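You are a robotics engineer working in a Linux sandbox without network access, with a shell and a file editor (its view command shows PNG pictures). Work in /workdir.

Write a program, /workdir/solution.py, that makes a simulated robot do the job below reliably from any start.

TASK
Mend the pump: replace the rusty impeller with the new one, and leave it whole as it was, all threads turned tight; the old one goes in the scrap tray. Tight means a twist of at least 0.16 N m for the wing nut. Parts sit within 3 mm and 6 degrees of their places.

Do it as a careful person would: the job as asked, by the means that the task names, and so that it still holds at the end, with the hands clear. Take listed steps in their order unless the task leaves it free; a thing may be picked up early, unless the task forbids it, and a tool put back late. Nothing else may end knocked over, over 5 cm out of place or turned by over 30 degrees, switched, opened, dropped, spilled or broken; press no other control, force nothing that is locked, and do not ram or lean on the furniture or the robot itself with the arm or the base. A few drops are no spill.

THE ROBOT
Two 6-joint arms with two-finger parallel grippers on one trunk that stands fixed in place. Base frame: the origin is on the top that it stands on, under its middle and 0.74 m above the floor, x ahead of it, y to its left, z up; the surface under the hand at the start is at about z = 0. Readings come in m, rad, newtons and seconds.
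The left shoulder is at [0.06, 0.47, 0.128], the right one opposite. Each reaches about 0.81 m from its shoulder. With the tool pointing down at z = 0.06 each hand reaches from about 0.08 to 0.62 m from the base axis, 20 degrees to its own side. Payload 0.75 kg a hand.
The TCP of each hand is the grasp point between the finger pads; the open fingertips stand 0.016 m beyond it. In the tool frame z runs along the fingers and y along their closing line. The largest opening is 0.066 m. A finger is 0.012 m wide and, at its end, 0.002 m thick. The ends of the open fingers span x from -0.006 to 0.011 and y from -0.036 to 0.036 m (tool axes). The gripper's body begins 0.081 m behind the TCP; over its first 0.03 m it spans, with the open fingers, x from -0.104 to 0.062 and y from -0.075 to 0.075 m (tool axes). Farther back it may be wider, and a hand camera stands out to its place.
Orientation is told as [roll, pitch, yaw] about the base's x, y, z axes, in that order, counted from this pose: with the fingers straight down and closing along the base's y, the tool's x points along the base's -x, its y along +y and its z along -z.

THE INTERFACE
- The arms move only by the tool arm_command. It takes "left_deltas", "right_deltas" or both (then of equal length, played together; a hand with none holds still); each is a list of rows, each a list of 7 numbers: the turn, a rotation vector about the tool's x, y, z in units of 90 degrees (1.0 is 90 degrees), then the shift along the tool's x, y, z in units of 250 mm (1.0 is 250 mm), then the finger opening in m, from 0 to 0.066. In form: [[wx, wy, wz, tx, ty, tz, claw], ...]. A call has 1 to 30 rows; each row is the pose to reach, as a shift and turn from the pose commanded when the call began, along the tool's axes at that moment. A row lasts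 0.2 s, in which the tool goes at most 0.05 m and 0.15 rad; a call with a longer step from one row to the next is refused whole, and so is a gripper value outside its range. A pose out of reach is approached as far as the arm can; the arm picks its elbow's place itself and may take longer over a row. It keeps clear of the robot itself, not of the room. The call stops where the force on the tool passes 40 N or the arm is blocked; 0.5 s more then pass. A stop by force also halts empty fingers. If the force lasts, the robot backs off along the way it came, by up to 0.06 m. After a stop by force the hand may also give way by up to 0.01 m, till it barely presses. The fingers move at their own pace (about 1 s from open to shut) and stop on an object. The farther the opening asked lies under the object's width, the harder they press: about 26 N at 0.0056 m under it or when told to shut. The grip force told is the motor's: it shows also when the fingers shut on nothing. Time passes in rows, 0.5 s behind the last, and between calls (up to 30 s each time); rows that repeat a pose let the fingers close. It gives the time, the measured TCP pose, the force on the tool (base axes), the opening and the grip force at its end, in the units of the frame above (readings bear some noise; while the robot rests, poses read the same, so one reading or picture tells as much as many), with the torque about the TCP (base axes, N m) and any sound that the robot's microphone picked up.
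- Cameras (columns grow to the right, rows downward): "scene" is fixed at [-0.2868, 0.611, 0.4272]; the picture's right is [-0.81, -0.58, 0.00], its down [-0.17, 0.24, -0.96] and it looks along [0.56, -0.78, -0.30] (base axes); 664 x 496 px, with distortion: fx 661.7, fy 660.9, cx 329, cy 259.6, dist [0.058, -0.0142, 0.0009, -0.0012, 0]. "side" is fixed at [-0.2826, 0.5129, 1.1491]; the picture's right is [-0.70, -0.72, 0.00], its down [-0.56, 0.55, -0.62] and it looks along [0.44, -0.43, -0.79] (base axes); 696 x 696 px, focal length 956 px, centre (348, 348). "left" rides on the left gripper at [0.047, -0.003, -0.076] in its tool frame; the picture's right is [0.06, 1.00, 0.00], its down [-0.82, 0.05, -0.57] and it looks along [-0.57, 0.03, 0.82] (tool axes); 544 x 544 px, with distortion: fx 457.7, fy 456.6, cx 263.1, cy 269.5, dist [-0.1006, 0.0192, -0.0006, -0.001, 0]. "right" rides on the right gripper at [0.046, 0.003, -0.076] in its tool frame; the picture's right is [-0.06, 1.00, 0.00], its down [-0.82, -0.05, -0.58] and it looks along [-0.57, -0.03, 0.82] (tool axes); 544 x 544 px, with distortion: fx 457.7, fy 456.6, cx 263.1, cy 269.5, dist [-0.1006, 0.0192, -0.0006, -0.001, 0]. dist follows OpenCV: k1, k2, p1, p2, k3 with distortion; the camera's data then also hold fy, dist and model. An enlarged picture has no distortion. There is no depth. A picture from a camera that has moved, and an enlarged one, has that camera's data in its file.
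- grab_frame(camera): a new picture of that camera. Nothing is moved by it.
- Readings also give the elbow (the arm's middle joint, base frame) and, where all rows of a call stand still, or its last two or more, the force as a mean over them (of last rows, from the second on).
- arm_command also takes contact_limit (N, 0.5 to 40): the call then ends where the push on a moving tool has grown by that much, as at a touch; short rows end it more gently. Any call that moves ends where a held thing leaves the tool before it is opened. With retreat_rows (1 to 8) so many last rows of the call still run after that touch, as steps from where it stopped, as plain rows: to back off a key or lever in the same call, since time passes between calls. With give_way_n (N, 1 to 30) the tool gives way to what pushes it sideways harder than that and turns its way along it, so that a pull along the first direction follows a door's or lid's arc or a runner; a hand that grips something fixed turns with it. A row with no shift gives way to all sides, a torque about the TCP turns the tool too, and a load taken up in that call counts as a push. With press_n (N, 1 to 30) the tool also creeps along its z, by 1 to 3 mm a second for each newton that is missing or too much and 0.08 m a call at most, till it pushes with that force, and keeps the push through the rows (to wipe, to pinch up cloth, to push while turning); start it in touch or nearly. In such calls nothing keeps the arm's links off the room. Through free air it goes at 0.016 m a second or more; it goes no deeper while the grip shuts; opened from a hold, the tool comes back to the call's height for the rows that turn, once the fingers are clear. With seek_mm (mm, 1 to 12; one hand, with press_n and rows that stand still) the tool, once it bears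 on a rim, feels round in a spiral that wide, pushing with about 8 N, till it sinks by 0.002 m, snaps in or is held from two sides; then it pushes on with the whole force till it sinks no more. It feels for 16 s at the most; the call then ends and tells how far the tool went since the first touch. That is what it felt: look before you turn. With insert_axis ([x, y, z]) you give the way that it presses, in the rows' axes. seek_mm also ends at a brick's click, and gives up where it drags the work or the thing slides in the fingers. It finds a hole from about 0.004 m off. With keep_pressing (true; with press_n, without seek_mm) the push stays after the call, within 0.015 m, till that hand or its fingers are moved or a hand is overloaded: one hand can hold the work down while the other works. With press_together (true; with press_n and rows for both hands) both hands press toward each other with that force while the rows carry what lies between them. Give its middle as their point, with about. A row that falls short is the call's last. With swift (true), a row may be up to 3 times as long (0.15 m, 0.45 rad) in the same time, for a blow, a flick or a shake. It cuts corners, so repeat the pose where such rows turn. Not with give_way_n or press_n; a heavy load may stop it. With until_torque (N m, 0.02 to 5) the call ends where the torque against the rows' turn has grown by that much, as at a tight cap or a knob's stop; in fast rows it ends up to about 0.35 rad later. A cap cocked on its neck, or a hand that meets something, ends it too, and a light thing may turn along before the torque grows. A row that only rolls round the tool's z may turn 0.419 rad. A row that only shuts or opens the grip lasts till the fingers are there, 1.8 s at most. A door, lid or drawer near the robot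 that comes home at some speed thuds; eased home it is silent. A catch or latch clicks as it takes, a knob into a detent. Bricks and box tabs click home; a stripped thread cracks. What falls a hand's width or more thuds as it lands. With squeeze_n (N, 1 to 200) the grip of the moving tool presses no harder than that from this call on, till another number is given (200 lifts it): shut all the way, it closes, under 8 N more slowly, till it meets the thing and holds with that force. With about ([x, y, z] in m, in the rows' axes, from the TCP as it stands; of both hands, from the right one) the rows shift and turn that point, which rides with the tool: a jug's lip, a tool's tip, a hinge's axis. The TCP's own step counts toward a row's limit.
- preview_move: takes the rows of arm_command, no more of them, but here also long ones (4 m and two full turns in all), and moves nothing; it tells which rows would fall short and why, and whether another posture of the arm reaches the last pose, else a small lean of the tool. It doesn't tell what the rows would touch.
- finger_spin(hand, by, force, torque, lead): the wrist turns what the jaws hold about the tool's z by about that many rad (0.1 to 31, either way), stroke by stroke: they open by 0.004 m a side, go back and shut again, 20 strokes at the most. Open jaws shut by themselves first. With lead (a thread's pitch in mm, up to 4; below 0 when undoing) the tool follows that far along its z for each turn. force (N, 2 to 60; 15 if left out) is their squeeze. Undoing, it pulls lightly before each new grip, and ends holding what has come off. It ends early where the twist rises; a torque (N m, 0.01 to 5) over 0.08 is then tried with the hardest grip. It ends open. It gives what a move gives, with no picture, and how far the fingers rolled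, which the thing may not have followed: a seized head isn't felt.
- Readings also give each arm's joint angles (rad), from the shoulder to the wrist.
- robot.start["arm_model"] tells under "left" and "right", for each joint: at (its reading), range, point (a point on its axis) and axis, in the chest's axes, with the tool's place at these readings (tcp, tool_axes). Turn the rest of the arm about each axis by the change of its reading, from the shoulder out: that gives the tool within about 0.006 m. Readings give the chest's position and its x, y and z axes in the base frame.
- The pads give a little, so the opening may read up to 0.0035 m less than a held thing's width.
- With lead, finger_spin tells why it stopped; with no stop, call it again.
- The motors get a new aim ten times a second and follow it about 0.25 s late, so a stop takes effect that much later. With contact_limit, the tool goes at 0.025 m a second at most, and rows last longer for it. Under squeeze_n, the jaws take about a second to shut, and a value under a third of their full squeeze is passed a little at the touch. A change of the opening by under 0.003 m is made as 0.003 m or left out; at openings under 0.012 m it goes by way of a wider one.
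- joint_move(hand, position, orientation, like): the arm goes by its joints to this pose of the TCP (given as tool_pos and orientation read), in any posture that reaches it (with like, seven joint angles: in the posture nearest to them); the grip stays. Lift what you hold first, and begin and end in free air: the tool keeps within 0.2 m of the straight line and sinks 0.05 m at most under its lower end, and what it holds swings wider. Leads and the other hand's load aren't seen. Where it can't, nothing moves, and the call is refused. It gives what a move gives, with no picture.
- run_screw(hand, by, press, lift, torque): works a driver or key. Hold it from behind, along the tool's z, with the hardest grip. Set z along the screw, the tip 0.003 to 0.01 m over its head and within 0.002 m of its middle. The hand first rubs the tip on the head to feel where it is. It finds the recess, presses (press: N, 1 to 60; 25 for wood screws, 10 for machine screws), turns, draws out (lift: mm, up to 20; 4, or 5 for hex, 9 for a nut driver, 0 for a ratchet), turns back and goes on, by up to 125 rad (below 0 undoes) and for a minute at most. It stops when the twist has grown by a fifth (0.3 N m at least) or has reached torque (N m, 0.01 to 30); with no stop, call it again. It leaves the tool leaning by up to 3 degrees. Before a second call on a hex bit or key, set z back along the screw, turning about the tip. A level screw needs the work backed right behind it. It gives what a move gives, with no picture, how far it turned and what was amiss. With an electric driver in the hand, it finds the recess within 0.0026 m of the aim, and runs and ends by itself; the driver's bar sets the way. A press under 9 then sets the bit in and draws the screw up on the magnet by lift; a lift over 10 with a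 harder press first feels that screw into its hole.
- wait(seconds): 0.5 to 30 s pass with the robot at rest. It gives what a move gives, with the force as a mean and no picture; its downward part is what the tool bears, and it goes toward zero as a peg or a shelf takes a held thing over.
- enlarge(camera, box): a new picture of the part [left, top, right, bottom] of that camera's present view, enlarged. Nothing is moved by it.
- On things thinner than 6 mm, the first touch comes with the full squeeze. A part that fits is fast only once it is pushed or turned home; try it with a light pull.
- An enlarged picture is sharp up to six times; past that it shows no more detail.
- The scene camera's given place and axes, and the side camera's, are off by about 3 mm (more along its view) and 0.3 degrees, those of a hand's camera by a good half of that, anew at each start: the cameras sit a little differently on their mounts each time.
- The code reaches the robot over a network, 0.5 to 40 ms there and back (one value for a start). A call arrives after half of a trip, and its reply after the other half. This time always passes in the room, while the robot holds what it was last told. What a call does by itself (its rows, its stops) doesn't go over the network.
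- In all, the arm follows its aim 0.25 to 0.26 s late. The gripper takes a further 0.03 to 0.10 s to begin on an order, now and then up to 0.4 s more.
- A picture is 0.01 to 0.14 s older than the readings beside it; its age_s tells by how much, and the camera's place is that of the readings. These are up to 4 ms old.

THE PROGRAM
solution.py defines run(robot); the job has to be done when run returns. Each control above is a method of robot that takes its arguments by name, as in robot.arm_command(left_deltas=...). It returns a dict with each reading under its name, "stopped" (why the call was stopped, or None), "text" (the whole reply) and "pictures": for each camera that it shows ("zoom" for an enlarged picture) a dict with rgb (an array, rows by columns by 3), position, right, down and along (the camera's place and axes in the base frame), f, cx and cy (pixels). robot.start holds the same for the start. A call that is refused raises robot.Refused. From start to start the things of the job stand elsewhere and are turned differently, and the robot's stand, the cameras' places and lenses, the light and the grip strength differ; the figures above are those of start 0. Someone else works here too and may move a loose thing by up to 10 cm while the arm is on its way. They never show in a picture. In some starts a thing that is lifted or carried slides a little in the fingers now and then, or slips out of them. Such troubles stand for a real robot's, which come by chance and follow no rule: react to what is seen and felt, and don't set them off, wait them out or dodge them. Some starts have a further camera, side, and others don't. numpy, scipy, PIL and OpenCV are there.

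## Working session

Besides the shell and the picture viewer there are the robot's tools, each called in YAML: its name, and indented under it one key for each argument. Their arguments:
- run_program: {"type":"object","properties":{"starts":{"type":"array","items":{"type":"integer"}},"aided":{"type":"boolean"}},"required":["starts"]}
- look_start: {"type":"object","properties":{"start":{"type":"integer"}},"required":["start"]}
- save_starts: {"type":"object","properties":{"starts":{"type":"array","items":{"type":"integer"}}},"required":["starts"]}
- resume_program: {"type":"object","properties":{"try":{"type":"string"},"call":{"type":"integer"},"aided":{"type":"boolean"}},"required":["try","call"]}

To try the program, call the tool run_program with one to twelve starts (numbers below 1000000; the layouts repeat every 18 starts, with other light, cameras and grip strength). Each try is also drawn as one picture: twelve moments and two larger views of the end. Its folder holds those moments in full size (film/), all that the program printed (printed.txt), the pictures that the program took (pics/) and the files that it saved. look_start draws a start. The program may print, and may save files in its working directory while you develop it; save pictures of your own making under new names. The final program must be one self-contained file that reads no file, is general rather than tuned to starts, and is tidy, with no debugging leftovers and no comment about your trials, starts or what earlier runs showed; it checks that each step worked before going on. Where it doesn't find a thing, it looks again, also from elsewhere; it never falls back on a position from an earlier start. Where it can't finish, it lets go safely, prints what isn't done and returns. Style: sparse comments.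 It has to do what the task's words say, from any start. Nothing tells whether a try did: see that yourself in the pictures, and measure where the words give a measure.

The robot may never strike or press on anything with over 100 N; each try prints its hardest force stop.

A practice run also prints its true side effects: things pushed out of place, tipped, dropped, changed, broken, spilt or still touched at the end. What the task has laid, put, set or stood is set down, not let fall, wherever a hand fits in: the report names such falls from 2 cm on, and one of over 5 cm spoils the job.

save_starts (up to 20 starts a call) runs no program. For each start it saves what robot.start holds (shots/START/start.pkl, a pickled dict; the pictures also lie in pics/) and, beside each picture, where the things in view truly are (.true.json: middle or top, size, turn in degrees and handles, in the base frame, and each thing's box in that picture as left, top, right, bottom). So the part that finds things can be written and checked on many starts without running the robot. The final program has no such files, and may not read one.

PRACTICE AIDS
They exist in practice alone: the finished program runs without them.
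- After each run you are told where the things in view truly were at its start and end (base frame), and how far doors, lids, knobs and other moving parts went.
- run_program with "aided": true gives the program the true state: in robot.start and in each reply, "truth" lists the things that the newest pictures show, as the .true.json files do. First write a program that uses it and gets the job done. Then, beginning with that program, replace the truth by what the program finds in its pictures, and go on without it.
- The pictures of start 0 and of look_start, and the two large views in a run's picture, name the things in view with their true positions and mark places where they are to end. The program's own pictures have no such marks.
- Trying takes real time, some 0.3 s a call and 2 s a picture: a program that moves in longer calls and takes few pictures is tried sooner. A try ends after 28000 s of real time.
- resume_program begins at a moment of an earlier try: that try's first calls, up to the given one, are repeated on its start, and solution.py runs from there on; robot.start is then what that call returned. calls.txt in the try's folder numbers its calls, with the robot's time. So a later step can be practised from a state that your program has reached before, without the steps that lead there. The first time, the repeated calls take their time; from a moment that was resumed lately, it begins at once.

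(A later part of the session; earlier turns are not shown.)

```bash
cd /workdir; cat src/e_arm.py src/f_bench.py
```

```text
# ---------------------------------------------------------------- arms

class Link:
    """The robot, and its newest readings."""

    def __init__(self, robot):
        self.robot, self.start, self.now = robot, robot.start, robot.start

    def do(self, control, **arguments):
        self.now = getattr(self.robot, control)(**arguments)
        return self.now

    def picture(self, camera):
        return self.robot.grab_frame(camera=camera)["pictures"][camera]


class Arm:
    """One arm, moved in true poses: joint errors are learnt from pictures, sag and friction are fed forward."""

    JOINTS = [0, 1, 3, 4, 5, 6]
    FRICTION = np.array([5.0, 11.0, 7.5, 2.3, 2.5, 6.0]) * 1e-3
    STIFFNESS = np.array([43, 230, 200, 10, 37, 26])
    STILL = np.array([0.9, 1.5, 2.0, 2.0, 2.0, 4.0]) * 1e-3
    # Spreads of the errors: joint zeros, joint flex under the weight, the arm's base, the camera's mount.
    SPREAD = np.array([.012, .015, .015, .035, .035, .05] + [1e-6, .02, .03, .05, .05, 1e-6]
                      + [.008, .008, .002, .002, .002, .02] + [.0004] * 3 + [.003] * 3)

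    def __init__(self, link, side):
        self.link, self.side, self.sign = link, side, 1 if side == "left" else -1
        model = link.start["arm_model"][side]
        chest = [0, 0, link.start["chest position"][2]]
        self.zero = np.array(model["at"])[self.JOINTS]
        self.range = np.array(model["range"])[self.JOINTS]
        self.points = np.array(model["point"])[self.JOINTS] + chest
        self.axes = unit(np.array(model["axis"])[self.JOINTS])
        self.home = frame(np.add(model["tcp"], chest), Rotation.from_matrix(np.transpose(model["tool_axes"])).as_matrix())
        self.mount = inv(self.reading) @ View(link.start["pictures"][side]).pose
        self.errors, self.anchor, self.sightings = np.zeros(24), np.zeros(3), []
        self.command, self.opening, self.held, self.stopped = self.reading, self.read("width"), None, None

    def read(self, name):
        return self.link.now[f"{self.side}_{name}"]

    @property
    def reading(self):
        return frame(self.read("tool_pos"), Rotation.from_euler("xyz", self.read("orientation")).as_matrix() @ DOWN)

    @property
    def joints(self):
        return self.solve(self.reading, np.array(self.read("joint angles"))[self.JOINTS], self.nominal)

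    @property
    def pose(self):
        return self.actual(self.joints)[0]

    def nominal(self, q):
        """Tool pose and Jacobian of the arm as drawn."""
        M, axes, points = np.eye(4), [], []
        for axis, point, angle in zip(self.axes, self.points, q - self.zero):
            axes.append(M[:3, :3] @ axis)
            points.append(carry(M, point))
            R = rot(axis * angle)
            M = M @ frame(point - R @ point, R)
        M = M @ self.home
        return M, np.vstack([np.cross(axes, M[:3, 3] - points).T, np.transpose(axes)])

    def actual(self, q):
        M, J = self.nominal(q + self.errors[:6] + self.errors[6:12] * self.nominal(q)[1][2])
        return nudge(frame(self.anchor), self.errors[12:18]) @ frame(-self.anchor) @ M, J

    def solve(self, M, q, model=None):
        for _ in range(40):
            pose, J = (model or self.actual)(q)
            miss = gap(M, pose)
            if np.abs(miss).max() < 1e-5:
                break
            step = np.linalg.solve(J.T @ J + 1e-6 * np.eye(6), J.T @ miss)
            q = q + step * min(1, 0.4 / np.abs(step).max())
        return q

    def posture(self, M):
        """Joint angles for a pose that points roughly down, or None if it is out of easy reach."""
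        q = self.zero.copy()
        q[5] += self.axes[5, 2] * wrap(heading(M) - heading(self.home))
        q = self.solve(M, q)
        room = np.minimum(q - self.range[:, 0], self.range[:, 1] - q)
        return q if np.abs(gap(M, self.actual(q)[0])).max() < 1e-4 and room.min() > 0.08 and room[2] > 0.3 else None

    def sag(self, q):
        return np.array([0, -6.6 - 57.5 * self.nominal(q)[1][2, 1], 13, 0, -1, 0]) * 1e-3

    def send(self, poses, **options):
        """Command these nominal poses, one a row."""
        path = [self.command]
        for M in poses:
            start, step = path[-1], gap(M, path[-1])
            roll = np.linalg.norm((inv(start) @ M)[:3, 2:] - [[0, 0], [0, 0], [1, 0]]) < 1e-9
            n = int(max(np.linalg.norm(step[:3]) / 0.048, np.linalg.norm(step[3:]) / (0.41 if roll else 0.145))) + 1
            path += [nudge(start, step * k / n) for k in range(1, n)] + [M]
        for i in range(1, len(path), 30):
            steps = [inv(self.command) @ M for M in path[i:i + 30]]
            rows = [[*(rotvec(D) / (np.pi / 2)).tolist(), *(D[:3, 3] / 0.25).tolist(), float(self.opening)] for D in steps]
            self.link.do("arm_command", **{self.side + "_deltas": rows}, **options)
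            self.command = path[i:i + 30][-1]
            self.stopped = self.link.now["stopped"]
            if self.stopped:
                self.jump(self.pose)
            if self.held and self.opening == 0 and self.read("width") < 2 * MM:
                self.lose()
            if self.stopped:
                return False
        return True

    def lose(self):
        part, self.held = self.held, None
        part.arm = None
        if not part.seated:
            part.pose, part.fallen = upright((self.pose @ part.grip)[:3, 3] * [1, 1, 0]), True
        raise Trouble(f"the {part.name} slipped out of the fingers")

    def jump(self, M):
        """A move by the joints, through free air. It also tells the program again what the arm is aiming at."""
        q = self.solve(M, self.joints)
        self.command = self.nominal(q - self.sag(q))[0]
        self.link.do("joint_move", hand=self.side, position=self.command[:3, 3].tolist(),
                     orientation=Rotation.from_matrix(self.command[:3, :3] @ DOWN).as_euler("xyz").tolist(),
                     like=np.insert(q, 2, 0).tolist())

    def move(self, *targets, step=0.03, **options):
        """Straight lines through these poses."""
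        q, start, rows = self.joints, self.pose, []
        for M in targets:
            span = gap(M, start)
            n = int(max(np.linalg.norm(span[:3]) / step, np.linalg.norm(span[3:]) / 0.12)) + 1
            for k in range(1, n + 1):
                goal = self.solve(nudge(start, span * k / n), q)
                way = np.sign(goal - q) * (np.abs(goal - q) > self.STILL / n)
                q = goal
                rows.append(self.nominal(q + way * self.FRICTION - self.sag(q))[0])
            start = M
        return self.send(rows, **options)

    def settle(self, M, within=0.6 * MM, height=1.5 * MM, tries=12):
        """Creep up on a pose against the joints' friction."""
        goal = self.solve(M, self.joints)
        extra, last = np.zeros(6), np.zeros(6)
        for _ in range(tries):
            miss = gap(M, self.pose)
            if np.linalg.norm(miss[:2]) < within and abs(miss[2]) < height and np.abs(miss[3:]).max() < 0.015:
                return True
            q = self.joints
            way = np.sign(goal - q) * (np.abs(goal - q) > self.STILL)
            extra = np.where(way == last, np.clip(extra + 0.7 * (goal - q), -0.012, 0.012), 0) * np.abs(way)
            last = way
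            self.send([self.nominal(np.where(way != 0, goal + way * self.FRICTION + extra, q) - self.sag(q))[0]])
        return False

    def level(self, M):
        """The pose M, at the hand's present height."""
        return lift(M, self.pose[2, 3] - M[2, 3])

    def exert(self, M, force, twist=0.0, rows=2):
        """For a moment, stand at M with this force and this twist about the vertical; gives how the hand moved."""
        before, q = self.pose, self.solve(M, self.joints)
        give = self.nominal(q)[1].T @ [*force, 0, 0, twist] / self.STIFFNESS
        self.send([self.nominal(q - self.sag(q) + give)[0]] * rows)
        return gap(self.pose, before)

    def bear(self, force=0.0, twist=0.0, over=None, rows=2):
        """Pull up, push down or twist, where the hand stands or in line with the pose over."""
        return self.exert(self.pose if over is None else self.level(over), (0, 0, force), twist, rows)

    def sink(self, over, force=7.0):
        """Go down in line with this pose till the hand rests on something; gives its height."""
        push = 5.0
        for _ in range(24):
            if self.bear(-push, over=over)[2] < -0.5 * MM:
                continue
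            if self.read("contact_force")[2] > force or push > force + 10:
                break
            push += 2.5
        return self.pose[2, 3]

    def roll(self, angle, step=0.4, **options):
        n = int(abs(angle) / step) + 1
        return self.send([self.command @ upright((0, 0, 0), angle * k / n) for k in range(1, n + 1)], **options)

    def grip(self, opening, **options):
        self.opening = opening
        self.send([self.command], **options)
        return self.read("width")

    def look(self):
        view = View(self.link.picture(self.side), self.pose @ nudge(np.eye(4), self.errors[18:]) @ self.mount)
        view.joints = self.joints
        view.blockers = [(finger_model(self.read("width")), self.pose)]
        if self.held:
            view.blockers.append((self.held.model, self.pose @ self.held.grip))
        return view

    def find_fingers(self):
        """Correct the camera's mount by where the fingers show."""
        view = self.look()
        (fingers, pose), view.blockers = view.blockers[0], []
        fit = Fit(view, fingers, pose, pose, [0.002] * 3 + [1e-4] * 3, (12, 9, 6, 4, 3, 2, 1.5, 1.5))
        if fit.score > 0.3:
            self.mount = inv(fit.pose) @ view.pose
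        return fit

    def learn(self, view, fit, truth):
        """Take in one more sighting of the pump, whose pose is truth, and estimate the arm's errors anew."""
        noise = 6 * np.linalg.inv(fit.information + np.eye(6)) + np.diag([0.25 * MM] * 3 + [0.1 * DEG] * 3) ** 2
        self.sightings.append((view.joints, self.mount @ inv(view.pose) @ fit.pose, np.linalg.inv(noise)))
        self.anchor = truth[:3, 3]
        for _ in range(4):
            H, b = np.diag(self.SPREAD ** -2.0), -self.errors * self.SPREAD ** -2.0
            for q, seen, weight in self.sightings:
                tool, J = self.actual(q)
                pump = tool @ nudge(np.eye(4), self.errors[18:]) @ seen
                lever = np.eye(6)
                lever[:3, 3:] = np.cross(np.eye(3), pump[:3, 3] - tool[:3, 3]).T
                A = np.hstack([lever @ J, lever @ J * J[2], np.eye(6), lever @ np.kron(np.eye(2), tool[:3, :3])])
                miss = gap(truth, pump)
                weight = weight / (1 + (miss @ weight @ miss / 30 if len(self.sightings) > 3 and _ else 0))
                H, b = H + A.T @ weight @ A, b + A.T @ weight @ miss
            self.errors = self.errors + np.linalg.solve(H, b)




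# ---------------------------------------------------------------- the bench

def board(across, heights):
    """Points on the leaning leaflet; the origin is the middle of its foot."""
    return np.array([(0.57 * z, y, z) for y in across for z in heights])


def hand_points(opening):
    """Corners of the fingers and of the gripper's body, in the tool's axes."""
    fingers = [(x, side * (opening / 2 + y), z) for side in (1, -1)
               for x, y, z in ((0, .002, .016), (.009, .002, .016), (-.017, .023, -.028), (.017, .023, -.028))]
    rail = [(x, y, -.068) for x in (-.03, .03) for y in np.linspace(-.075, .075, 7)]
    body = [(x, y, z) for x, z in ((.065, -.066), (-.06, -.088), (-.09, -.088), (-.12, -.088)) for y in (-.035, 0, .035)]
    return np.array(fingers + rail + body)


class Part:
    """A loose thing: how it looks, how it is gripped, and where it was last seen."""

    def __init__(self, name, model, colour, height=0.0, width=0.0, opening=0.0, seat=None):
        self.name, self.model, self.colour = name, model, colour
        self.height, self.width, self.opening = height, width, opening
        self.seat, self.pose, self.seated = seat, seat, seat is not None
        self.arm, self.grip, self.fallen = None, None, False
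        spans = np.linalg.norm(model.points[:, :2], axis=1)
        self.radius, self.top = spans.max(), model.points[:, 2].max()
        self.body = model.points[np.linspace(0, len(spans) - 1, 50).astype(int)] * [0.8, 0.8, 1]
        self.around = lathe([(1.2 * self.radius + 0.012, self.top / 2)], n=20)[0]


class Bench:
    """What stands where, and moves that keep clear of it."""

    def __init__(self, robot):
        self.link = Link(robot)
        self.arms = [Arm(self.link, side) for side in ("left", "right")]
        self.parts, self.pump, self.leaflet, self.working = [], None, None, None

    def fixed_views(self):
        return [View(self.link.picture(name)) for name in ("scene", "side") if name in self.link.start["pictures"]]

    def open_table(self):
        """Places that are neither under the leaflet nor behind it."""
        if self.leaflet is None:
            return TABLE
        x, y, _ = carry(inv(self.leaflet), TABLE).T
        return TABLE[(x < -0.01) | (np.abs(y) > 0.22 + 0.5 * x)]

    def obstacles(self, but=None):
        """Upright cylinders: x, y, radius, top."""
        rows = [(0, 0, .06, .12), (.06, .47, .11, .13), (.06, -.47, .11, .13)]
        if self.pump is not None:
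            shape = np.array([(0, 0, .045, .102), (0, STUD, .012, .114), (0, -STUD, .012, .114), (-.04, 0, .026, .05)]
                             + [(x, -.022, .013, .097) for x in (.05, .07, .088)]
                             + [(x, y, .035, .009) for x in (-.028, .028) for y in (-.034, .034)])
            rows += np.c_[carry(self.pump, shape[:, :3] * [1, 1, 0])[:, :2], shape[:, 2:]].tolist()
        if self.leaflet is not None:
            rows += [(x, y, .025, z) for x, y, z in carry(self.leaflet, board(np.linspace(-.21, .21, 13), np.arange(.04, .28, .045)))]
        rows += [(*p.pose[:2, 3], min(p.radius, 0.02) if p.seated else p.radius, p.pose[2, 3] + p.top)
                 for p in self.parts if p is not but and p.pose is not None and p.arm is None]
        return np.array(rows)

    def clearance(self, points, but=None):
        """Distance of each point from the nearest obstacle."""
        things = self.obstacles(but)
        aside = np.linalg.norm(points[..., None, :2] - things[:, :2], axis=-1) - things[:, 2]
        return np.maximum(aside, points[..., None, 2] - things[:, 3]).min(-1)

    @staticmethod
    def yaw_of(arm, M):
        """Heading within the three quarters of a turn that this wrist has."""
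        middle = -arm.sign * np.pi / 4
        return middle + wrap(heading(M) - middle)

    @staticmethod
    def reaches(arm, point, heights=(0.0, 0.045)):
        return all(arm.posture(pointing_down(point + [0, 0, h], -arm.sign * np.pi / 4)) is not None for h in heights)

    def nearest(self, point):
        return self.arms[int(point[1] < 0)]

    def best_yaw(self, arm, point, opening, but=None, base=0.0, period=15 * DEG):
        """Of the headings base + k * period, one that leaves the hand room and the wrist at ease."""
        yaws = np.array([base + k * period for k in range(-int(7 / period), int(7 / period) + 1)])
        yaws = yaws[np.abs(yaws + arm.sign * np.pi / 4) < 136 * DEG]
        room = [self.clearance(carry(pointing_down(point, yaw), hand_points(opening)), but) for yaw in yaws]
        return yaws[np.argmin(np.exp(-np.array(room) / 0.008).sum(1) + 0.1 * np.abs(yaws + arm.sign * 0.3))]

    def within_reach(self, arm, M):
        """The pose, drawn toward the shoulder as far as needed."""
        for _ in range(40):
            if arm.posture(M) is not None:
                break
            M = nudge(M, np.r_[0.01 * unit(arm.points[0, :2] - M[:2, 3]), 0, 0, 0, 0])
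        return M

    def travel(self, arm, M):
        """Go to a pose in free air by the lowest way that is clear, with the other arm out of the way."""
        if self.working not in (None, arm):
            self.park(self.working)
        self.working = arm
        shape = hand_points(arm.read("width"))
        if arm.held:
            shape = np.vstack([shape, carry(arm.held.grip, lathe([(arm.held.radius, 0), (0.5 * arm.held.radius, 0)], n=10).reshape(-1, 3))])
        ends = [arm.pose, M]
        yaws = [self.yaw_of(arm, end) for end in ends]
        need = np.clip(min(self.clearance(carry(end, shape)).min() for end in ends) - 0.001, 0.008, 0.018)
        for height in np.arange(0.05 - carry(pointing_down((0, 0, 0)), shape)[:, 2].min(), 0.21, 0.012):
            first, last = (self.within_reach(arm, lift(end, max(height - end[2, 3], 0))) for end in ends)
            way = [pointing_down(first[:3, 3] * (1 - k) + last[:3, 3] * k, np.interp(k, (0, 1), yaws)) for k in np.linspace(0, 1, 25)]
            if self.clearance(np.array([carry(W, shape) for W in way])).min() > need:
                break
        if not arm.move(first, way[12], last, M):
            raise Trouble(f"the {arm.side} arm was stopped on its way")

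    def park(self, arm):
        self.working = None
        self.travel(arm, pointing_down((0.22, 0.38 * arm.sign, 0.2)))
        self.working = None

    def watch(self, arm, point, height, yaw):
        """A picture of a point, from a hand at this height."""
        back = 0.4 * (height - point[2]) * rot([0, 0, yaw])[:, 0]
        self.travel(arm, self.within_reach(arm, pointing_down(point * [1, 1, 0] - back + [0, 0, height], yaw)))
        return arm.look()

    def free_spot(self, part, arms):
        """A place on the table, well away from everything, that these arms reach."""
        places = self.open_table()[::5]
        room = self.clearance(places, part) - part.radius
        away = np.linalg.norm(places - self.pump[:3, 3] * [1, 1, 0], axis=1)
        reach = np.array([np.linalg.norm(places[:, :2] - arm.points[0, :2], axis=1) for arm in arms])
        worth = np.minimum(room - max(0.085 - part.radius, 0.035), 0) - 0.2 * away - 0.3 * np.maximum(reach.max(0) - 0.48, 0)
        allowed = (room > 0.012) & (reach.max(0) < 0.575) & (reach.min(0) > 0.2) & (places[:, 0] > 0.08)
        if not allowed.any():
            raise Trouble(f"no free place for the {part.name}")
        return places[allowed][np.argmax(worth[allowed])]

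    def find_leaflet(self, views):
        across = np.linspace(-.2, .2, 11)
        face, front = board(across, (.008, .02, .06, .14, .24)), np.array([(x, y, 0) for y in across for x in (-.01, -.025)])
        found = [(score, upright(place, yaw)) for yaw in np.arange(-.5, .51, .1)
                 for score, place in likely_places(views, "grey", turned(face, yaw), turned(front, yaw), TABLE[::3], 1, 2)]
        self.leaflet = max(found, key=lambda f: f[0])[1] if found else None

    def find_pump(self, views):
        body = np.vstack(lathe([(.055, .006), (.03, .03), (.03, .05), (.03, .075)], n=10))
        for turn in (0.5, np.pi):
            for view in views:
                for _, place in likely_places([view], "green", body, lathe([(.11, 0)], n=20)[0], count=2):
                    fit = locate(view, CLOSED_PUMP, upright(place + [0, 0, MIDDLE]), (.06, .06, 0), [.1, .1, .003, .005, .005, 1], turn)
                    if fit.score > 0.27 and fit.share > 0.7:
                        return upright((*fit.pose[:2, 3], MIDDLE), heading(fit.pose))
        return None

    def survey(self):
        """Find the leaflet and the pump; gives the pictures that were used."""
        pictures = self.link.start["pictures"]
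        views = [View(pictures[name]) for name in ("side", "scene", "left", "right") if name in pictures]
        self.find_leaflet(views)
        self.pump = self.find_pump(views)
        for arm in self.arms:
            arm.jump(pointing_down((0.22, 0.38 * arm.sign, 0.22)))
        for arm, y in zip(self.arms * 2, (0.1, -0.1, 0.2, -0.2)):
            if self.pump is None:
                self.travel(arm, self.within_reach(arm, pointing_down((0.15, y, 0.25), -2 * y)))
                self.pump = self.find_pump([arm.look()] + self.fixed_views())
        if self.pump is None:
            raise Trouble("the pump was not found")
        return views

    def calibrate(self, arm):
        """Look at the pump from several sides, till the arm's model and the pictures agree."""
        arm.grip(0)
        arm.grip(0.04)
        arm.find_fingers()
        arm.grip(0.066)
        stations = [(-.03, .05, .22, 0), (-.03, .06, .2, -.9), (0, .03, .18, .6), (-.01, .04, .17, 0), (-.03, .06, .165, -1.4),
                    (-.05, .02, .19, -.4), (0, .07, .17, -1.1), (-.04, 0, .175, .3)]
        for x, y, z, yaw in stations:
            self.travel(arm, self.within_reach(arm, pointing_down(self.pump[:3, 3] + [x, y * arm.sign, z - MIDDLE], yaw * arm.sign)))
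            view, rough = arm.look(), len(arm.sightings) < 2
            spread = [.02] * 3 + [.1] * 3
            fit = locate(view, CLOSED_PUMP, self.pump, (.024, .024, .012) if rough else (.006, .006, .004), spread, 0.1 if rough else 0.03)
            fit = Fit(view, CLOSED_PUMP, fit.pose, self.pump, spread, (9, 6, 4, 3, 2, 1.5))
            note("calibrate", arm.side, fit, self.pump)
            if fit.score > 0.27:
                arm.learn(view, fit, self.pump)
                if len(arm.sightings) >= 5 and np.linalg.norm(gap(fit.pose, self.pump)[:3]) < 2 * MM:
                    return
        raise Trouble(f"the {arm.side} hand's camera does not make out the pump")
```

```bash
cd /workdir; cat src/g_hand.py src/h_job.py
```

```text
# ---------------------------------------------------------------- finding, picking up, setting down

class Handling(Bench):
    STANDING = [.01, .01, .0012, .004, .004, 1]
    IN_HAND = [.003, .0007, .003, .03, .1, .2]

    def scenery(self, but):
        """Things that may hide a part."""
        return [(OPEN_PUMP, self.pump)] + [(p.model, p.pose) for p in self.parts if p.seated and p is not but]

    def hints(self, views, part):
        """Places where the part's colour shows and nothing else is known to stand, the likeliest first."""
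        places = self.open_table()
        known = [(0, 0, .07), (*self.pump[:2, 3], .06)] + [(*p.pose[:2, 3], .7 * p.radius) for p in self.parts
                                                          if p is not part and p.pose is not None and p.colour == part.colour and p.arm is None]
        for x, y, radius in known:
            places = places[np.hypot(places[:, 0] - x, places[:, 1] - y) > radius]
        found = likely_places(views, part.colour, part.body, part.around, places, wood=0.3)
        if part.pose is not None:
            found.sort(key=lambda f: max(np.linalg.norm(f[1] - part.pose[:3, 3]) - 0.11, 0) - 0.2 * f[0])
        return [place for _, place in found]

    def arm_for(self, point, wanted=None):
        for arm in [wanted or self.nearest(point)] + self.arms:
            if self.reaches(arm, point):
                return arm
        return self.nearest(point)

    def inspect(self, part, place, wanted=None):
        """Look for the part from close above this place. Gives the arm that saw it, and the picture."""
        for _ in range(3):
            point = place * [1, 1, 0] + [0, 0, part.height]
            arm = self.arm_for(point, wanted)
            if arm.held is None and arm.opening < 0.06:
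                arm.grip(0.066)
            yaw = self.best_yaw(arm, point, part.opening, part)
            view = self.watch(arm, point, 0.05 + 1.2 * part.radius, yaw)
            view.blockers += self.scenery(part)
            guesses = [place] + [p for p in self.hints([view], part) if np.linalg.norm(p - place) < 0.12][:1]
            for guess, reach in zip(guesses, (0.01, 0.012 + 0.25 * part.radius)):
                fit = locate(view, part.model, upright(guess * [1, 1, 0]), (reach, reach, 0), self.STANDING, np.pi)
                note("inspect", part.name, fit, upright(place))
                if fit.score > 0.25 and fit.share > 0.4:
                    guesses[1:] = [fit.pose[:3, 3]]
                    if np.linalg.norm(fit.pose[:2, 3] - place[:2]) < 0.02:
                        self.keep(part, fit.pose)
                        return arm, view
                    break
            if len(guesses) < 2 or np.linalg.norm(guesses[1] - place) < 0.01:
                break
            place = guesses[1]
        return None, view

    @staticmethod
    def keep(part, pose):
        """Note where a part stands; of its like turns, the one nearest to the last known."""
        was = 0 if part.pose is None else heading(part.pose)
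        part.pose = upright(pose[:3, 3], was + wrap(heading(pose) - was, part.model.period))

    def guesses(self, part, wanted):
        """Where to look: where it was, where the fixed cameras see its colour, then where the hands do."""
        if part.pose is not None:
            yield part.pose[:3, 3]
            arm = self.arm_for(part.pose[:3, 3], wanted)
            yield from self.hints([self.watch(arm, part.pose[:3, 3], 0.2, -0.3 * arm.sign)] + self.fixed_views(), part)
        for x, y in ((.2, .1), (.2, .3), (.4, .1), (.4, .3)):
            for arm in self.arms:
                yield from self.hints([self.watch(arm, np.array([x, y * arm.sign, 0]), 0.2, -0.8 * arm.sign)], part)[:2]

    def find(self, part, wanted=None):
        tried = []
        for place in self.guesses(part, wanted):
            if all(np.linalg.norm(place - old) > 0.015 for old in tried[1:]):
                tried.append(place)
                arm, _ = self.inspect(part, place, wanted)
                if arm:
                    return arm
        raise Trouble(f"the {part.name} was not found")

    def close_on(self, arm, part, yaw, depth=0.0):
        """Bring the open fingers down round the part, and shut them."""
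        goal = pointing_down(part.pose[:3, 3] + [0, 0, part.height - depth], yaw)
        above = lift(goal, part.top - part.height + depth + 0.024)
        self.travel(arm, above)
        arm.grip(part.opening)
        arm.settle(above, 1.2 * MM, 3 * MM, tries=4)
        arm.move(goal, step=0.008)
        arm.settle(goal, 0.7 * MM, 1 * MM, tries=6)
        self.shut(arm, part)

    def shut(self, arm, part):
        width = arm.grip(0)
        note("shut", part.name, width)
        if abs(width - part.width) > 0.0025:
            arm.grip(part.opening)
            arm.move(lift(arm.pose, 0.035))
            raise Trouble(f"the fingers missed the {part.name}")
        arm.held, part.arm, part.grip, part.fallen = part, arm, inv(arm.pose) @ part.pose, False
        part.grip[1, 3] = 0

    def let_go(self, arm, rise=0.04):
        part = arm.held
        part.pose, part.arm, arm.held = arm.pose @ part.grip, None, None
        arm.bear()
        arm.grip(part.opening)
        if rise:
            arm.move(lift(arm.pose, rise), step=0.012)

    def check_grip(self, arm):
        """See how the part sits in the fingers now; gives the picture."""
        part, view, tool = arm.held, arm.look(), arm.pose
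        spread = np.r_[np.abs(tool[:3, :3]) @ self.IN_HAND[:3], np.abs(tool[:3, :3]) @ self.IN_HAND[3:]]
        prior = view.blockers.pop()[1]
        fit = locate(view, part.model, prior, (.003, .003, .003), spread, 0.25)
        note("grip", part.name, fit, prior)
        if fit.score > 0.2:
            part.grip = inv(tool) @ fit.pose
        view.blockers.append((part.model, tool @ part.grip))
        return view

    def pick_up(self, part, wanted=None):
        arm = self.find(part, wanted)
        point = part.pose[:3, 3] + [0, 0, part.height]
        turns = (heading(part.pose), np.pi) if part.model is NUT else ()
        self.close_on(arm, part, self.best_yaw(arm, point, part.opening, part, *turns))
        arm.move(lift(arm.pose, 0.02), step=0.01)
        self.check_grip(arm)
        return arm

    def holding_at(self, arm, point, yaw):
        """The pose of the held part at this point, upright, with the hand at about this heading."""
        return upright(point, yaw + heading(pointing_down((0, 0, 0)) @ arm.held.grip))

    def set_down(self, arm, point, rise=0.025):
        part = arm.held
        pose = self.holding_at(arm, point, self.best_yaw(arm, point + [0, 0, part.height], part.opening, part))
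        self.travel(arm, lift(pose @ inv(part.grip), rise))
        self.check_grip(arm)
        goal = pose @ inv(part.grip)
        arm.move(lift(goal, 0.006), lift(goal, -0.002), step=0.006)
        for _ in range(4):
            if arm.bear(-6)[2] > -0.6 * MM:
                break
        note("set down", part.name, gap(arm.pose, goal))
        self.let_go(arm, part.top + 0.012)
        part.pose = upright(part.pose[:3, 3] * [1, 1, 0] + [0, 0, point[2]], heading(part.pose))

    def put_aside(self, arm, arms=None):
        self.set_down(arm, self.free_spot(arm.held, arms or [arm]))

    def fetch(self, part, arm):
        """Get the part into this hand, by way of the table if only the other one reaches it."""
        for _ in range(4):
            holder = part.arm or self.pick_up(part, arm)
            if holder is arm:
                return
            self.put_aside(holder, self.arms)
        raise Trouble(f"the {part.name} is out of reach")


# ---------------------------------------------------------------- the job

class Job(Handling):
    PITCH = 1.25 * MM
    TIGHT = 0.4
    ON_VANES = 26.5 * MM

    def prepare(self):
        views = self.survey()
        on_pump = lambda y, z: self.pump @ frame((0, y, z - MIDDLE))
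        self.nuts = [Part(f"{side} wing nut", NUT, "grey", .018, .0157, .048, on_pump(y, .102))
                     for side, y in (("left", STUD), ("right", -STUD))]
        self.cover = Part("cover", COVER, "grey", .029, .0291, .05, on_pump(0, .092))
        self.old = Part("rusty impeller", IMPELLER, "rust", .029, .0173, .034, on_pump(0, .08))
        self.new = Part("new impeller", IMPELLER, "brass", .029, .0175, .036)
        self.tray = Part("scrap tray", TRAY, "red", .03, 0, .036)
        self.new.seat = self.old.seat
        self.parts = self.nuts + [self.cover, self.old, self.new, self.tray]
        for part in (self.tray, self.new):
            part.pose = next((upright(place) for place in self.hints(views, part)), None)
        for arm in self.arms:
            self.calibrate(arm)
        for part in (self.new, self.tray):
            self.find(part)

    @staticmethod
    def stretch(arm, M):
        return np.linalg.norm(arm.points[0, :2] - M[:2, 3])

    def fitter(self, part):
        """The arm whose shoulder is nearer to the part's seat."""
        return min(self.arms, key=lambda arm: self.stretch(arm, part.seat))

    def handy(self, part, arm):
        """This arm, unless the part's seat is a long stretch for it."""
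        fitter = self.fitter(part)
        return arm if self.stretch(arm, part.seat) < max(self.stretch(fitter, part.seat), 0.52) + 0.02 else fitter

    def look_at_seat(self, arm, part, yaw, spread):
        if arm.opening < 0.06:
            arm.grip(0.066)
        view = self.watch(arm, part.pose[:3, 3] + [0, 0, 0.01], part.pose[2, 3] + 0.055 + 0.6 * part.radius, yaw)
        view.blockers += [(OPEN_PUMP, self.pump)] if part.model is IMPELLER else []
        fit = locate(view, part.model, part.pose, (.001, .001, spread), [.0005, .0005, spread, .01, .01, 1], np.pi)
        note("seat", part.name, fit, part.seat)
        return fit

    def regrip(self, arm, nut, yaw):
        """With the fingers open round the nut: turn them to this heading, and shut them."""
        arm.roll(self.yaw_of(arm, arm.pose) - yaw)
        arm.settle(pointing_down(nut.pose[:3, 3] + [0, 0, nut.height], yaw), 0.8 * MM, 1 * MM, tries=3)
        self.shut(arm, nut)

    def is_caught(self, arm):
        """A light pull on the nut."""
        start = arm.pose
        rise = arm.bear(11, rows=3)[2]
        note("pull", rise)
        if rise < 2.5 * MM:
            arm.bear()
        return rise < 2.5 * MM

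    def undo(self, nut):
        arm = self.fitter(nut)
        fit = self.look_at_seat(arm, nut, -0.3 * arm.sign, 0.002)
        if fit.score < 0.2:
            raise Trouble(f"the {nut.name} does not show")
        nut.pose = upright(nut.pose[:3, 3], heading(fit.pose))
        middle = -arm.sign * np.pi / 4
        yaw = middle - np.pi / 2 + wrap(heading(nut.pose) - middle + np.pi / 2, np.pi)
        self.close_on(arm, nut, yaw + np.pi * (arm.side == "left"))
        self.let_go(arm, 0)
        for stroke in range(24):
            nut.pose = upright(nut.seat[:3, 3] + [0, 0, stroke * self.PITCH / 2], yaw)
            self.regrip(arm, nut, yaw)
            arm.roll(-np.pi)
            if stroke >= 8 and not self.is_caught(arm):
                break
            self.let_go(arm, 0)
        else:
            raise Trouble(f"the {nut.name} does not come off")
        nut.seated = False
        note('strokes', stroke + 1)
        arm.move(lift(arm.pose, 0.015), step=0.006)
        self.check_grip(arm)

    def uncover(self):
        arm, cover = self.fitter(self.cover), self.cover
        self.close_on(arm, cover, self.best_yaw(arm, cover.seat[:3, 3] + [0, 0, cover.height], cover.opening))
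        cover.seated = False
        arm.move(lift(arm.pose, 0.035), step=0.005)
        self.check_grip(arm)

    def work_loose(self, arm, over):
        """Rock the impeller from side to side under a light pull, which walks it up a tight shaft. True once it is off."""
        start, pull, shove = arm.pose[2, 3], 5.0, 8.0
        for side in (1, -1) * 12:
            rise = arm.exert(arm.level(over) @ frame(R=rot([0.065 * side, 0, 0])), shove * side * over[:3, 1] + [0, 0, pull])[2]
            pull = np.clip(pull + np.clip(0.5 - rise / MM, -1, 0.4), 2, 14)
            shove *= np.clip(24 / (np.linalg.norm(arm.read("contact_force")[:2]) + 1), 0.9, 1.03)
            if arm.pose[2, 3] - start > 5.5 * MM:
                break
        note("rocked", arm.pose[2, 3] - start, gap(arm.pose, over), pull, shove)
        for _ in range(8):
            if arm.bear(max(pull, 7) + 3, over=over)[2] < 1.5 * MM:
                return False
            if arm.pose[2, 3] > over[2, 3] + 0.024:
                return True
        return False

    def extract(self):
        old = self.old
        arm = self.handy(old, self.arm_for(self.tray.pose[:3, 3]))
        away = old.seat[:2, 3] - arm.points[0, :2]
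        over = pointing_down(old.seat[:3, 3] + [0, 0, old.height], np.arctan2(away[1], away[0]) + arm.sign * np.pi / 2)
        fit = self.look_at_seat(arm, old, -0.3 * arm.sign, 0.002)
        self.travel(arm, lift(over, 0.035))
        arm.grip(0.026)
        arm.settle(lift(over, 0.035), 1 * MM, 3 * MM, tries=4)
        arm.move(lift(over, old.pose[2, 3] - old.seat[2, 3] + 0.002), step=0.008)
        for _ in range(40):
            self.feel_impeller(arm, old, over)
            self.shut(arm, old)
            if self.work_loose(arm, over):
                break
        else:
            raise Trouble("the rusty impeller does not come off")
        old.seated = False
        arm.move(lift(over, 0.035), step=0.006)
        old.grip[2, 3] += 2 * MM
        self.check_grip(arm)

    def scrap(self):
        old, tray = self.old, self.tray
        arm = self.arm_for(tray.pose[:3, 3])
        self.fetch(old, arm)
        self.find(tray, arm)
        self.set_down(arm, tray.pose[:3, 3] * [1, 1, 0] + [0, 0, 0.004], 0.035)

    def offer(self, arm, part, pump, height, seat):
        """Hold the part this high over its seat, lined up by eye. Gives the hand's pose with the part seated."""
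        self.travel(arm, lift(seat @ inv(part.grip), height))
        for _ in range(3):
            view = self.check_grip(arm)
            fit = Fit(view, pump, self.pump, self.pump, [.001] * 3 + [.004] * 3)
            note("pump", "pump", fit, self.pump)
            goal = (fit.pose if fit.score > 0.25 else self.pump) @ inv(self.pump) @ seat @ inv(part.grip)
            miss = gap(lift(goal, height), arm.pose)
            arm.settle(lift(goal, height), 0.4 * MM)
            if np.abs(miss * [1, 1, 0.5, .03, .03, .03]).max() < 1.5 * MM:
                break
        return goal

    def like_seat(self, arm, part, yaw):
        """Of the seat's like turns, the one that brings the hand nearest to this heading."""
        turn = yaw - heading(part.seat @ inv(part.grip))
        return part.seat @ upright((0, 0, 0), turn - wrap(turn, part.model.period))

    def bring(self, part):
        """Get the part into a hand that works well at its seat."""
        holder = part.arm or self.pick_up(part, self.fitter(part))
        arm = self.handy(part, holder)
        self.fetch(part, arm)
        return arm

    def push_on(self, arm, goal):
        """Push the impeller down its shaft, harder while it does not give, then with a wiggle, till it goes no farther."""
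        push, stalls, lowest = 8.0, 0, arm.pose[2, 3]
        for side in (1, -1) * 40:
            entering = lowest - goal[2, 3] > 13.5 * MM
            wiggle = np.array([0, 0, 0.03 * stalls] if entering else [0.015 * min(stalls, 4), 0, 0]) * side
            arm.exert(arm.level(goal) @ frame(R=rot(wiggle)), (0, 0, -push))
            force = arm.read("contact_force")[2]
            note("push", arm.pose[2, 3] - goal[2, 3], push, force, stalls)
            if arm.stopped:
                push, stalls = push - 5, stalls + 1
            elif arm.pose[2, 3] < lowest - 0.3 * MM:
                lowest, stalls = arm.pose[2, 3], stalls * (not entering) // 2
            elif force < (14 if entering else 28) and push < 36:
                push += 3
            else:
                stalls += 1
            if stalls > (0 if lowest < goal[2, 3] + 0.5 * MM else 7):
                break
        return lowest - goal[2, 3]

    def feel_impeller(self, arm, part, over):
        """Rest the open fingers on the vanes, and note how high the impeller sits. Gives its height above the seat."""
        if arm.held:
            arm.bear(over=over)
            part.arm = arm.held = None
            arm.grip(0.026)
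        height = arm.sink(over) - part.seat[2, 3] - self.ON_VANES
        part.pose = lift(upright(part.seat[:3, 3], heading(part.pose)), height)
        note("impeller at", height)
        return height

    def fit_impeller(self):
        new = self.new
        arm = self.bring(new)
        seat = self.like_seat(arm, new, -0.3 * arm.sign)
        goal = self.offer(arm, new, OPEN_PUMP, 0.022, seat)
        if self.push_on(arm, goal) > 12 * MM:
            arm.move(lift(goal, 0.03), step=0.006)
            raise Trouble("the new impeller does not go on the shaft")
        new.pose, new.seated = seat, True
        for _ in range(6):
            if self.feel_impeller(arm, new, goal) < 1.3 * MM:
                break
            self.shut(arm, new)
            self.push_on(arm, lift(goal, new.seat[2, 3] + self.ON_VANES - goal[2, 3]))
        arm.move(lift(goal, 0.035), step=0.012)

    def fit_cover(self):
        cover = self.cover
        arm = self.bring(cover)
        seat = cover.seat
        if abs(self.yaw_of(arm, seat @ inv(cover.grip)) + arm.sign * np.pi / 4) > 2:
            seat = self.like_seat(arm, cover, -0.3 * arm.sign)
        goal = self.offer(arm, cover, OPEN_PUMP, 0.024, seat)
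        arm.move(lift(goal, 0.015), step=0.003)
        note("cover", arm.sink(goal, 10) - goal[2, 3], gap(arm.pose, goal))
        self.let_go(arm)
        cover.pose, cover.seated = seat, True

    def is_tight(self, arm):
        """Twist on, step by step. True once the nut stands a twist well over the one asked for."""
        for _ in range(5):
            arm.send([arm.command @ upright((0, 0, 0), 0.04)] * 3)
            twist = arm.read("torque")[2]
            note("twist", twist, heading(arm.pose) / DEG)
            if twist > self.TIGHT:
                return True
        return False

    def screw_down(self, arm, nut, yaw):
        """Half turns from this heading, till the nut is tight."""
        for _ in range(24):
            for _ in range(4):
                left = self.yaw_of(arm, arm.pose) - (yaw - np.pi)
                if left < 0.1 or arm.roll(left, 0.4 if nut.turns > 2.5 else 0.2, until_torque=0.25):
                    break
                if self.is_tight(arm):
                    nut.pose = upright(nut.seat[:3, 3], heading(arm.pose))
                    self.let_go(arm)
                    return
            nut.turns -= 0.5
            self.let_go(arm, 0)
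            nut.pose = upright(nut.seat[:3, 3] + [0, 0, max(nut.turns, 0) * self.PITCH], yaw)
            self.regrip(arm, nut, yaw)
        raise Trouble(f"the {nut.name} does not get tight")

    def fit_nut(self, nut):
        arm = self.bring(nut)
        yaw = np.pi / 2 - arm.sign * np.pi / 4
        seat = nut.seat @ upright((0, 0, 0), yaw - heading(nut.seat @ inv(nut.grip)))
        goal = self.offer(arm, nut, COVERED_PUMP, 0.015, seat)
        height = arm.sink(goal) - goal[2, 3]
        note("on stud", height, gap(arm.pose, goal))
        arm.bear(-5, over=goal)
        arm.roll(np.pi)
        if not self.is_caught(arm):
            raise Trouble(f"the {nut.name} does not catch")
        nut.seated, nut.turns = True, 6
        self.screw_down(arm, nut, yaw)
        fit = self.look_at_seat(arm, nut, -0.3 * arm.sign, 0.004)

    def take_off(self, part, unseat):
        if part.seated:
            unseat()
        if part.arm or part.fallen:
            self.put_aside(part.arm or self.pick_up(part))

    def replace_old(self):
        if self.old.seated:
            self.extract()
        self.scrap()

    def steps(self):
        yield "survey the bench", self.prepare
        for nut in self.nuts:
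            yield f"take off the {nut.name}", lambda: self.take_off(nut, lambda: self.undo(nut))
        yield "take off the cover", lambda: self.take_off(self.cover, self.uncover)
        yield "scrap the rusty impeller", self.replace_old
        yield "fit the new impeller", self.fit_impeller
        yield "fit the cover", self.fit_cover
        for nut in self.nuts:
            yield f"screw on the {nut.name}", lambda: self.fit_nut(nut)
        yield "clear the hands", lambda: [self.park(arm) for arm in self.arms]
```

```bash
cd /workdir; cat dev/h.py dev/full.py dev/L.py dev/t1.py dev/state.py dev/lg.py; ls; ls runs | tail -20; ls runs/034_start0 | head -30
```

```text
import pickle,time,base64,zlib,builtins
np.set_printoptions(linewidth=200,suppress=True,precision=2)
NOTES=[]; LOUD=False; LOG=[]; PICS=[]; STATES={}; DEV=dict(calls=0,truth={},job=None)
def print(*a):
    NOTES.append(' '.join(map(str,a))); builtins.print(*a)
def mm(d): return (np.array(d)*[1e3,1e3,1e3,57.3,57.3,57.3][:len(d)]).round(1)
def _things(r):
    t=r.get('truth'); return (t['things'] if isinstance(t,dict) else t) or []
def truepose(name,near=None):
    j=DEV['job']; key={'cover':'pump cover'}.get(name,'wing nut' if 'nut' in name else name); c=[x for x in DEV['truth'] if x['name']==key and 'centre' in x]
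    if not c: return None
    off=DEV.get('off',np.zeros(3))
    x=min(c,key=lambda x:np.linalg.norm(np.array(x['centre'])+off-near[:3,3]))
    return upright(np.array(x['centre'])+off-[0,0,{'wing nut':.0111,'pump cover':.017}.get(key,.014)],(x['yaw']+(0 if 'tray' in key else 90))*DEG),x['tilt']
def note(*a):
    out=[]
    for i,x in enumerate(a):
        if isinstance(x,Fit):
            out.append('score %.2f share %.2f %s'%(x.score,x.share,mm(gap(x.pose,a[i+1]))))
            t=truepose(a[1],x.pose) if DEV['truth'] else None
            if PICS: PICS[-1].setdefault('fits',[]).append((a[0],a[1],x.pose,a[i+1],x.score))
            if t: d=mm(gap(x.pose,t[0])); d[5]=wrap(d[5],60 if 'imp' in a[1] else 180); out.append('| true %s tilt %s'%(d,t[1]))
            break
        out.append(str(mm(x)) if isinstance(x,np.ndarray) else '%.4f'%x if isinstance(x,float) else str(x))
    NOTES.append(' '.join(['[%d]'%DEV['calls']]+out)); LOUD and builtins.print(NOTES[-1])
_do=Link.do
def do(self,control,**k):
    r=_do(self,control,**k); DEV['calls']+=1
    j=DEV['job']; e={x:y for x,y in r.items() if x not in('pictures','truth')}; e['n']=DEV['calls']; e['k']=k; e['control']=control
    if j: e['pose']={a.side:a.pose for a in j.arms if a.side+'_deltas' in k}
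    LOG.append(e)
    if r['stopped']: print('[%d] STOP'%DEV['calls'],r['stopped'])
    for l in r['text'].split('\n'):
        if 'heard' in l.lower(): print('[%d]'%DEV['calls'],l)
    return r
Link.do=do
def picture(self,camera):
    r=self.robot.grab_frame(camera=camera); DEV['calls']+=1; DEV['truth']=_things(r); p=r['pictures'][camera]
    q=dict(p); q['rgb']=None; q['jpg']=cv2.imencode('.png',p['rgb'])[1]
    PICS.append(dict(n=DEV['calls'],h=camera,pic=q,truth=DEV['truth'])); return p
Link.picture=picture
_look=Arm.look
def look(self):
    v=_look(self); PICS[-1].update(cam=v.pose,tool=self.pose,w=self.read('width'),held=self.held and (self.held.name,self.held.grip)); return v
Arm.look=look
def show(a,tag=''):
    r=a.link.now; P=a.pose
    print('[%d]'%DEV['calls'],tag,(P[:3,3]*1e3).round(1),'yaw %.1f'%(heading(P)*57.3),'F',a.read('contact_force'),'T',a.read('torque'),'w',a.read('width'),a.read('grip_force'))
MODELS=dict(NUT=NUT,COVER=COVER,IMPELLER=IMPELLER,TRAY=TRAY)
import io
class _P(pickle.Pickler):
    def persistent_id(s,o):
        if isinstance(o,Link): return 'link'
        if isinstance(o,Model): return [k for k,v in globals().items() if v is o and k.isupper()][0]
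        if isinstance(o,type) and o.__name__ in('Arm','Part'): return o.__name__
def checkpoint(job,name):
    b=io.BytesIO(); _P(b).dump((job.__dict__,DEV.get('off'))); STATES[name]=(DEV['calls'],b.getvalue()); note('==== %s, t=%.0f'%(name,job.link.now['time_s']))
def restore(robot,blob,calls):
    job=Job.__new__(Job); link=Link(robot); DEV['calls']=calls; link.do('wait',seconds=0.5)
    class U(pickle.Unpickler):
        def persistent_load(s,i): return link if i=='link' else globals()[i]
    d,DEV['off']=U(io.BytesIO(zlib.decompress(base64.b64decode(blob)))).load(); job.__dict__.update(d); DEV['job']=job; return job
def offset(job,robot):
    c=[x for x in _things(robot.start) if x['name']=='pump cover']
    if c: DEV['off']=(job.pump[:3,3]-c[0]['centre'])*[1,1,0]; note('offset',mm(DEV['off']),heading(job.pump)*57.3)
def dump(): open('notes.txt','w').write('\n'.join(NOTES)+'\n'); pickle.dump((PICS,dict(log=LOG,states=STATES,off=DEV.get('off'),pump=DEV['job'].pump)),open('pics.pkl','wb'))
def guarded(f):
    def run(robot):
        try: f(robot)
        except Exception:
            import traceback; print(traceback.format_exc())
        dump()
    return run
@guarded
def run(robot):
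    job=DEV['job']=Job(robot)
    for i,(name,step) in enumerate(job.steps()):
        for attempt in range(3):
            try: step(); break
            except Trouble as t:
                print('[%d] TROUBLE'%DEV['calls'],name,t); checkpoint(job,'trouble%d_%d'%(i,attempt))
                if 'slipped' in str(t) or 'stopped' in str(t):
                    job.link.picture('scene'); print([(x['name'],x['centre'],x['tilt']) for x in DEV['truth'] if 'centre' in x and x['tilt']>5 and 'leaf' not in x['name']])
        else: return
        if i==0: offset(job,robot)
        checkpoint(job,'s%d'%i)
import pickle,glob,time,json,sys,os
for _f in sorted(glob.glob('/workdir/src/[a-h]_*.py'))+['/workdir/dev/geo.py']: exec(open(_f).read())
np.set_printoptions(linewidth=200,suppress=True,precision=3)
def mm(d): return (np.array(d)*[1e3,1e3,1e3,57.3,57.3,57.3][:len(d)]).round(2)
def tool(r,h): return frame(r[h+'_tool_pos'],Rotation.from_euler('xyz',r[h+'_orientation']).as_matrix()@DOWN)
def overlay(view,items,s=2,box=None,gamma=1.0):
    im=cv2.resize(view.rgb[:,:,::-1],None,fx=s,fy=s,interpolation=cv2.INTER_CUBIC); im=(255*(im/255.)**gamma).astype('u1')
    for k,(m,p) in enumerate(items):
        b=view.blockers; view.blockers=[x for x in b if x[0] is not m]
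        idx,w=view.outline(m,p); view.blockers=b
        for (u,v),ww in zip(view.project(carry(p,m.points[idx])),w):
            cv2.circle(im,(int(((u+.5)*s-.5)*16),int(((v+.5)*s-.5)*16)),14,[(0,0,255),(255,0,255),(0,255,0),(255,255,0)][k%4] if ww==1 else (255,80,0),-1,cv2.LINE_AA,4)
    return im if box is None else im[box[1]*s:box[3]*s,box[0]*s:box[2]*s]
def around(view,P,half):
    u,v=view.project(np.array(P)); h=half*view.scale(np.array(P)); return [int(max(u-h,0)),int(max(v-h,0)),int(max(u+h,2*h)),int(max(v+h,2*h))]
def sheet(ims,cols,f='v/a.png',size=None):
    if size: ims=[cv2.resize(i,(size,int(size*i.shape[0]/i.shape[1])),interpolation=cv2.INTER_AREA) for i in ims]
    H=max(i.shape[0] for i in ims); W=max(i.shape[1] for i in ims)
    ims=[cv2.copyMakeBorder(i,0,H-i.shape[0],0,W-i.shape[1],0) for i in ims]
    while len(ims)%cols: ims.append(ims[0]*0)
    cv2.imwrite('/workdir/'+f,np.vstack([np.hstack(ims[i:i+cols]) for i in range(0,len(ims),cols)]))
def things(t): return t['things'] if isinstance(t,dict) else t
def load(run): return pickle.load(open(glob.glob('/workdir/runs/%s*/pics.pkl'%run)[0],'rb'))
def pic(l):
    p=dict(l['pic'])
    if p['rgb'] is None: p['rgb']=cv2.imdecode(p['jpg'],1)
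    return p
def viewof(l):
    if 'cam' not in l: return View(pic(l))
    v=View(pic(l),l['cam']); v.blockers=[(finger_model(l['w']),l['tool'])]; return v
def rectify(v,M,half,res=0.0001,grid=0.005,gamma=0.7):
    us=np.arange(-half,half,res); uu,vv=np.meshgrid(us,-us); uv=v.project(carry(M,np.stack([uu,vv,0*uu],-1))).astype('f4')
    im=cv2.remap(v.rgb[:,:,::-1].copy(),uv[...,0],uv[...,1],cv2.INTER_CUBIC); im=(255*(im/255.)**gamma).astype('u1')
    n=int(half/grid)
    for a in range(-n,n+1):
        for b in range(-n,n+1): cv2.drawMarker(im,(int(round((a*grid+half)/res)),int(round((half-b*grid)/res))),(0,0,255) if a and b else (255,0,0),cv2.MARKER_CROSS,5)
    return im
def note(*a): pass
exec(open('/workdir/dev/L.py').read())
L,k=load('034_start4'); ims=[]
for l in L:
    if l['n'] in (510,512,516,517,518,589):
        v=viewof(l); im=v.rgb[:,:,::-1].copy(); m=im.copy(); m[v.colour('wood')]=(0,80,0); m[v.colour('grey')]=(255,0,255); ims+= [im,m]; print(l['n'],l['h'])
sheet(ims,4,size=450)
import sys,pickle,glob,base64,zlib
run,name=sys.argv[1:3]
L,k=pickle.load(open(glob.glob('/workdir/runs/%s*/pics.pkl'%run)[0],'rb'))
print({a:b[0] for a,b in k['states'].items()})
n,b=k['states'][name]
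open('/workdir/dev/st.py','w').write('\nBLOB,CALLS="%s",%d\n'%(base64.b64encode(zlib.compress(b)).decode(),n)); print('resume at',n)
import pickle,numpy as np,sys,glob
np.set_printoptions(linewidth=200,suppress=True,precision=1)
L,k=pickle.load(open(glob.glob('/workdir/runs/%s*/pics.pkl'%sys.argv[1])[0],'rb')); a,b=map(int,sys.argv[2:4])
std=('stopped','text','time_s','chest position','chest axes','n','k','control','pose','stops so far')
for e in k['log']:
    if a<=e['n']<=b:
        for s in ('left','right'):
            if s+'_deltas' in e['k']:
                r=np.array(e['k'][s+'_deltas'][-1]); P=e['pose'][s]
                extra={x:y for x,y in e.items() if x not in std and not x.startswith(('left_','right_','left joints allow','right joints allow'))}
                print(e['n'],s[0],len(e['k'][s+'_deltas']),'d',r[3:6]*250,r[:3]*90,'at',P[:3,3]*1e3,'yaw %.1f'%np.degrees(np.arctan2(-P[0,1],P[1,1])),'F',e[s+'_contact_force'],'Tz',e[s+'_torque'][2],'w %.1f'%(e[s+'_width']*1e3),str(extra)[:200] if extra else '')
        if e['control']!='arm_command': print(e['n'],e['control'])
__pycache__
dev
mk.sh
pics
runs
shots
solution.py
src
start0
v
027_start2
028_start2
029_start0
029_start14
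029_start17
029_start2
029_start4
029_start9
030_start9
031_start9
032_start9
033_start9
034_start0
034_start1
034_start2
034_start3
034_start4
034_start5
034_start6
034_start7
calls.txt
film
film.png
notes.txt
pics
pics.pkl
printed.txt
solution.py
```

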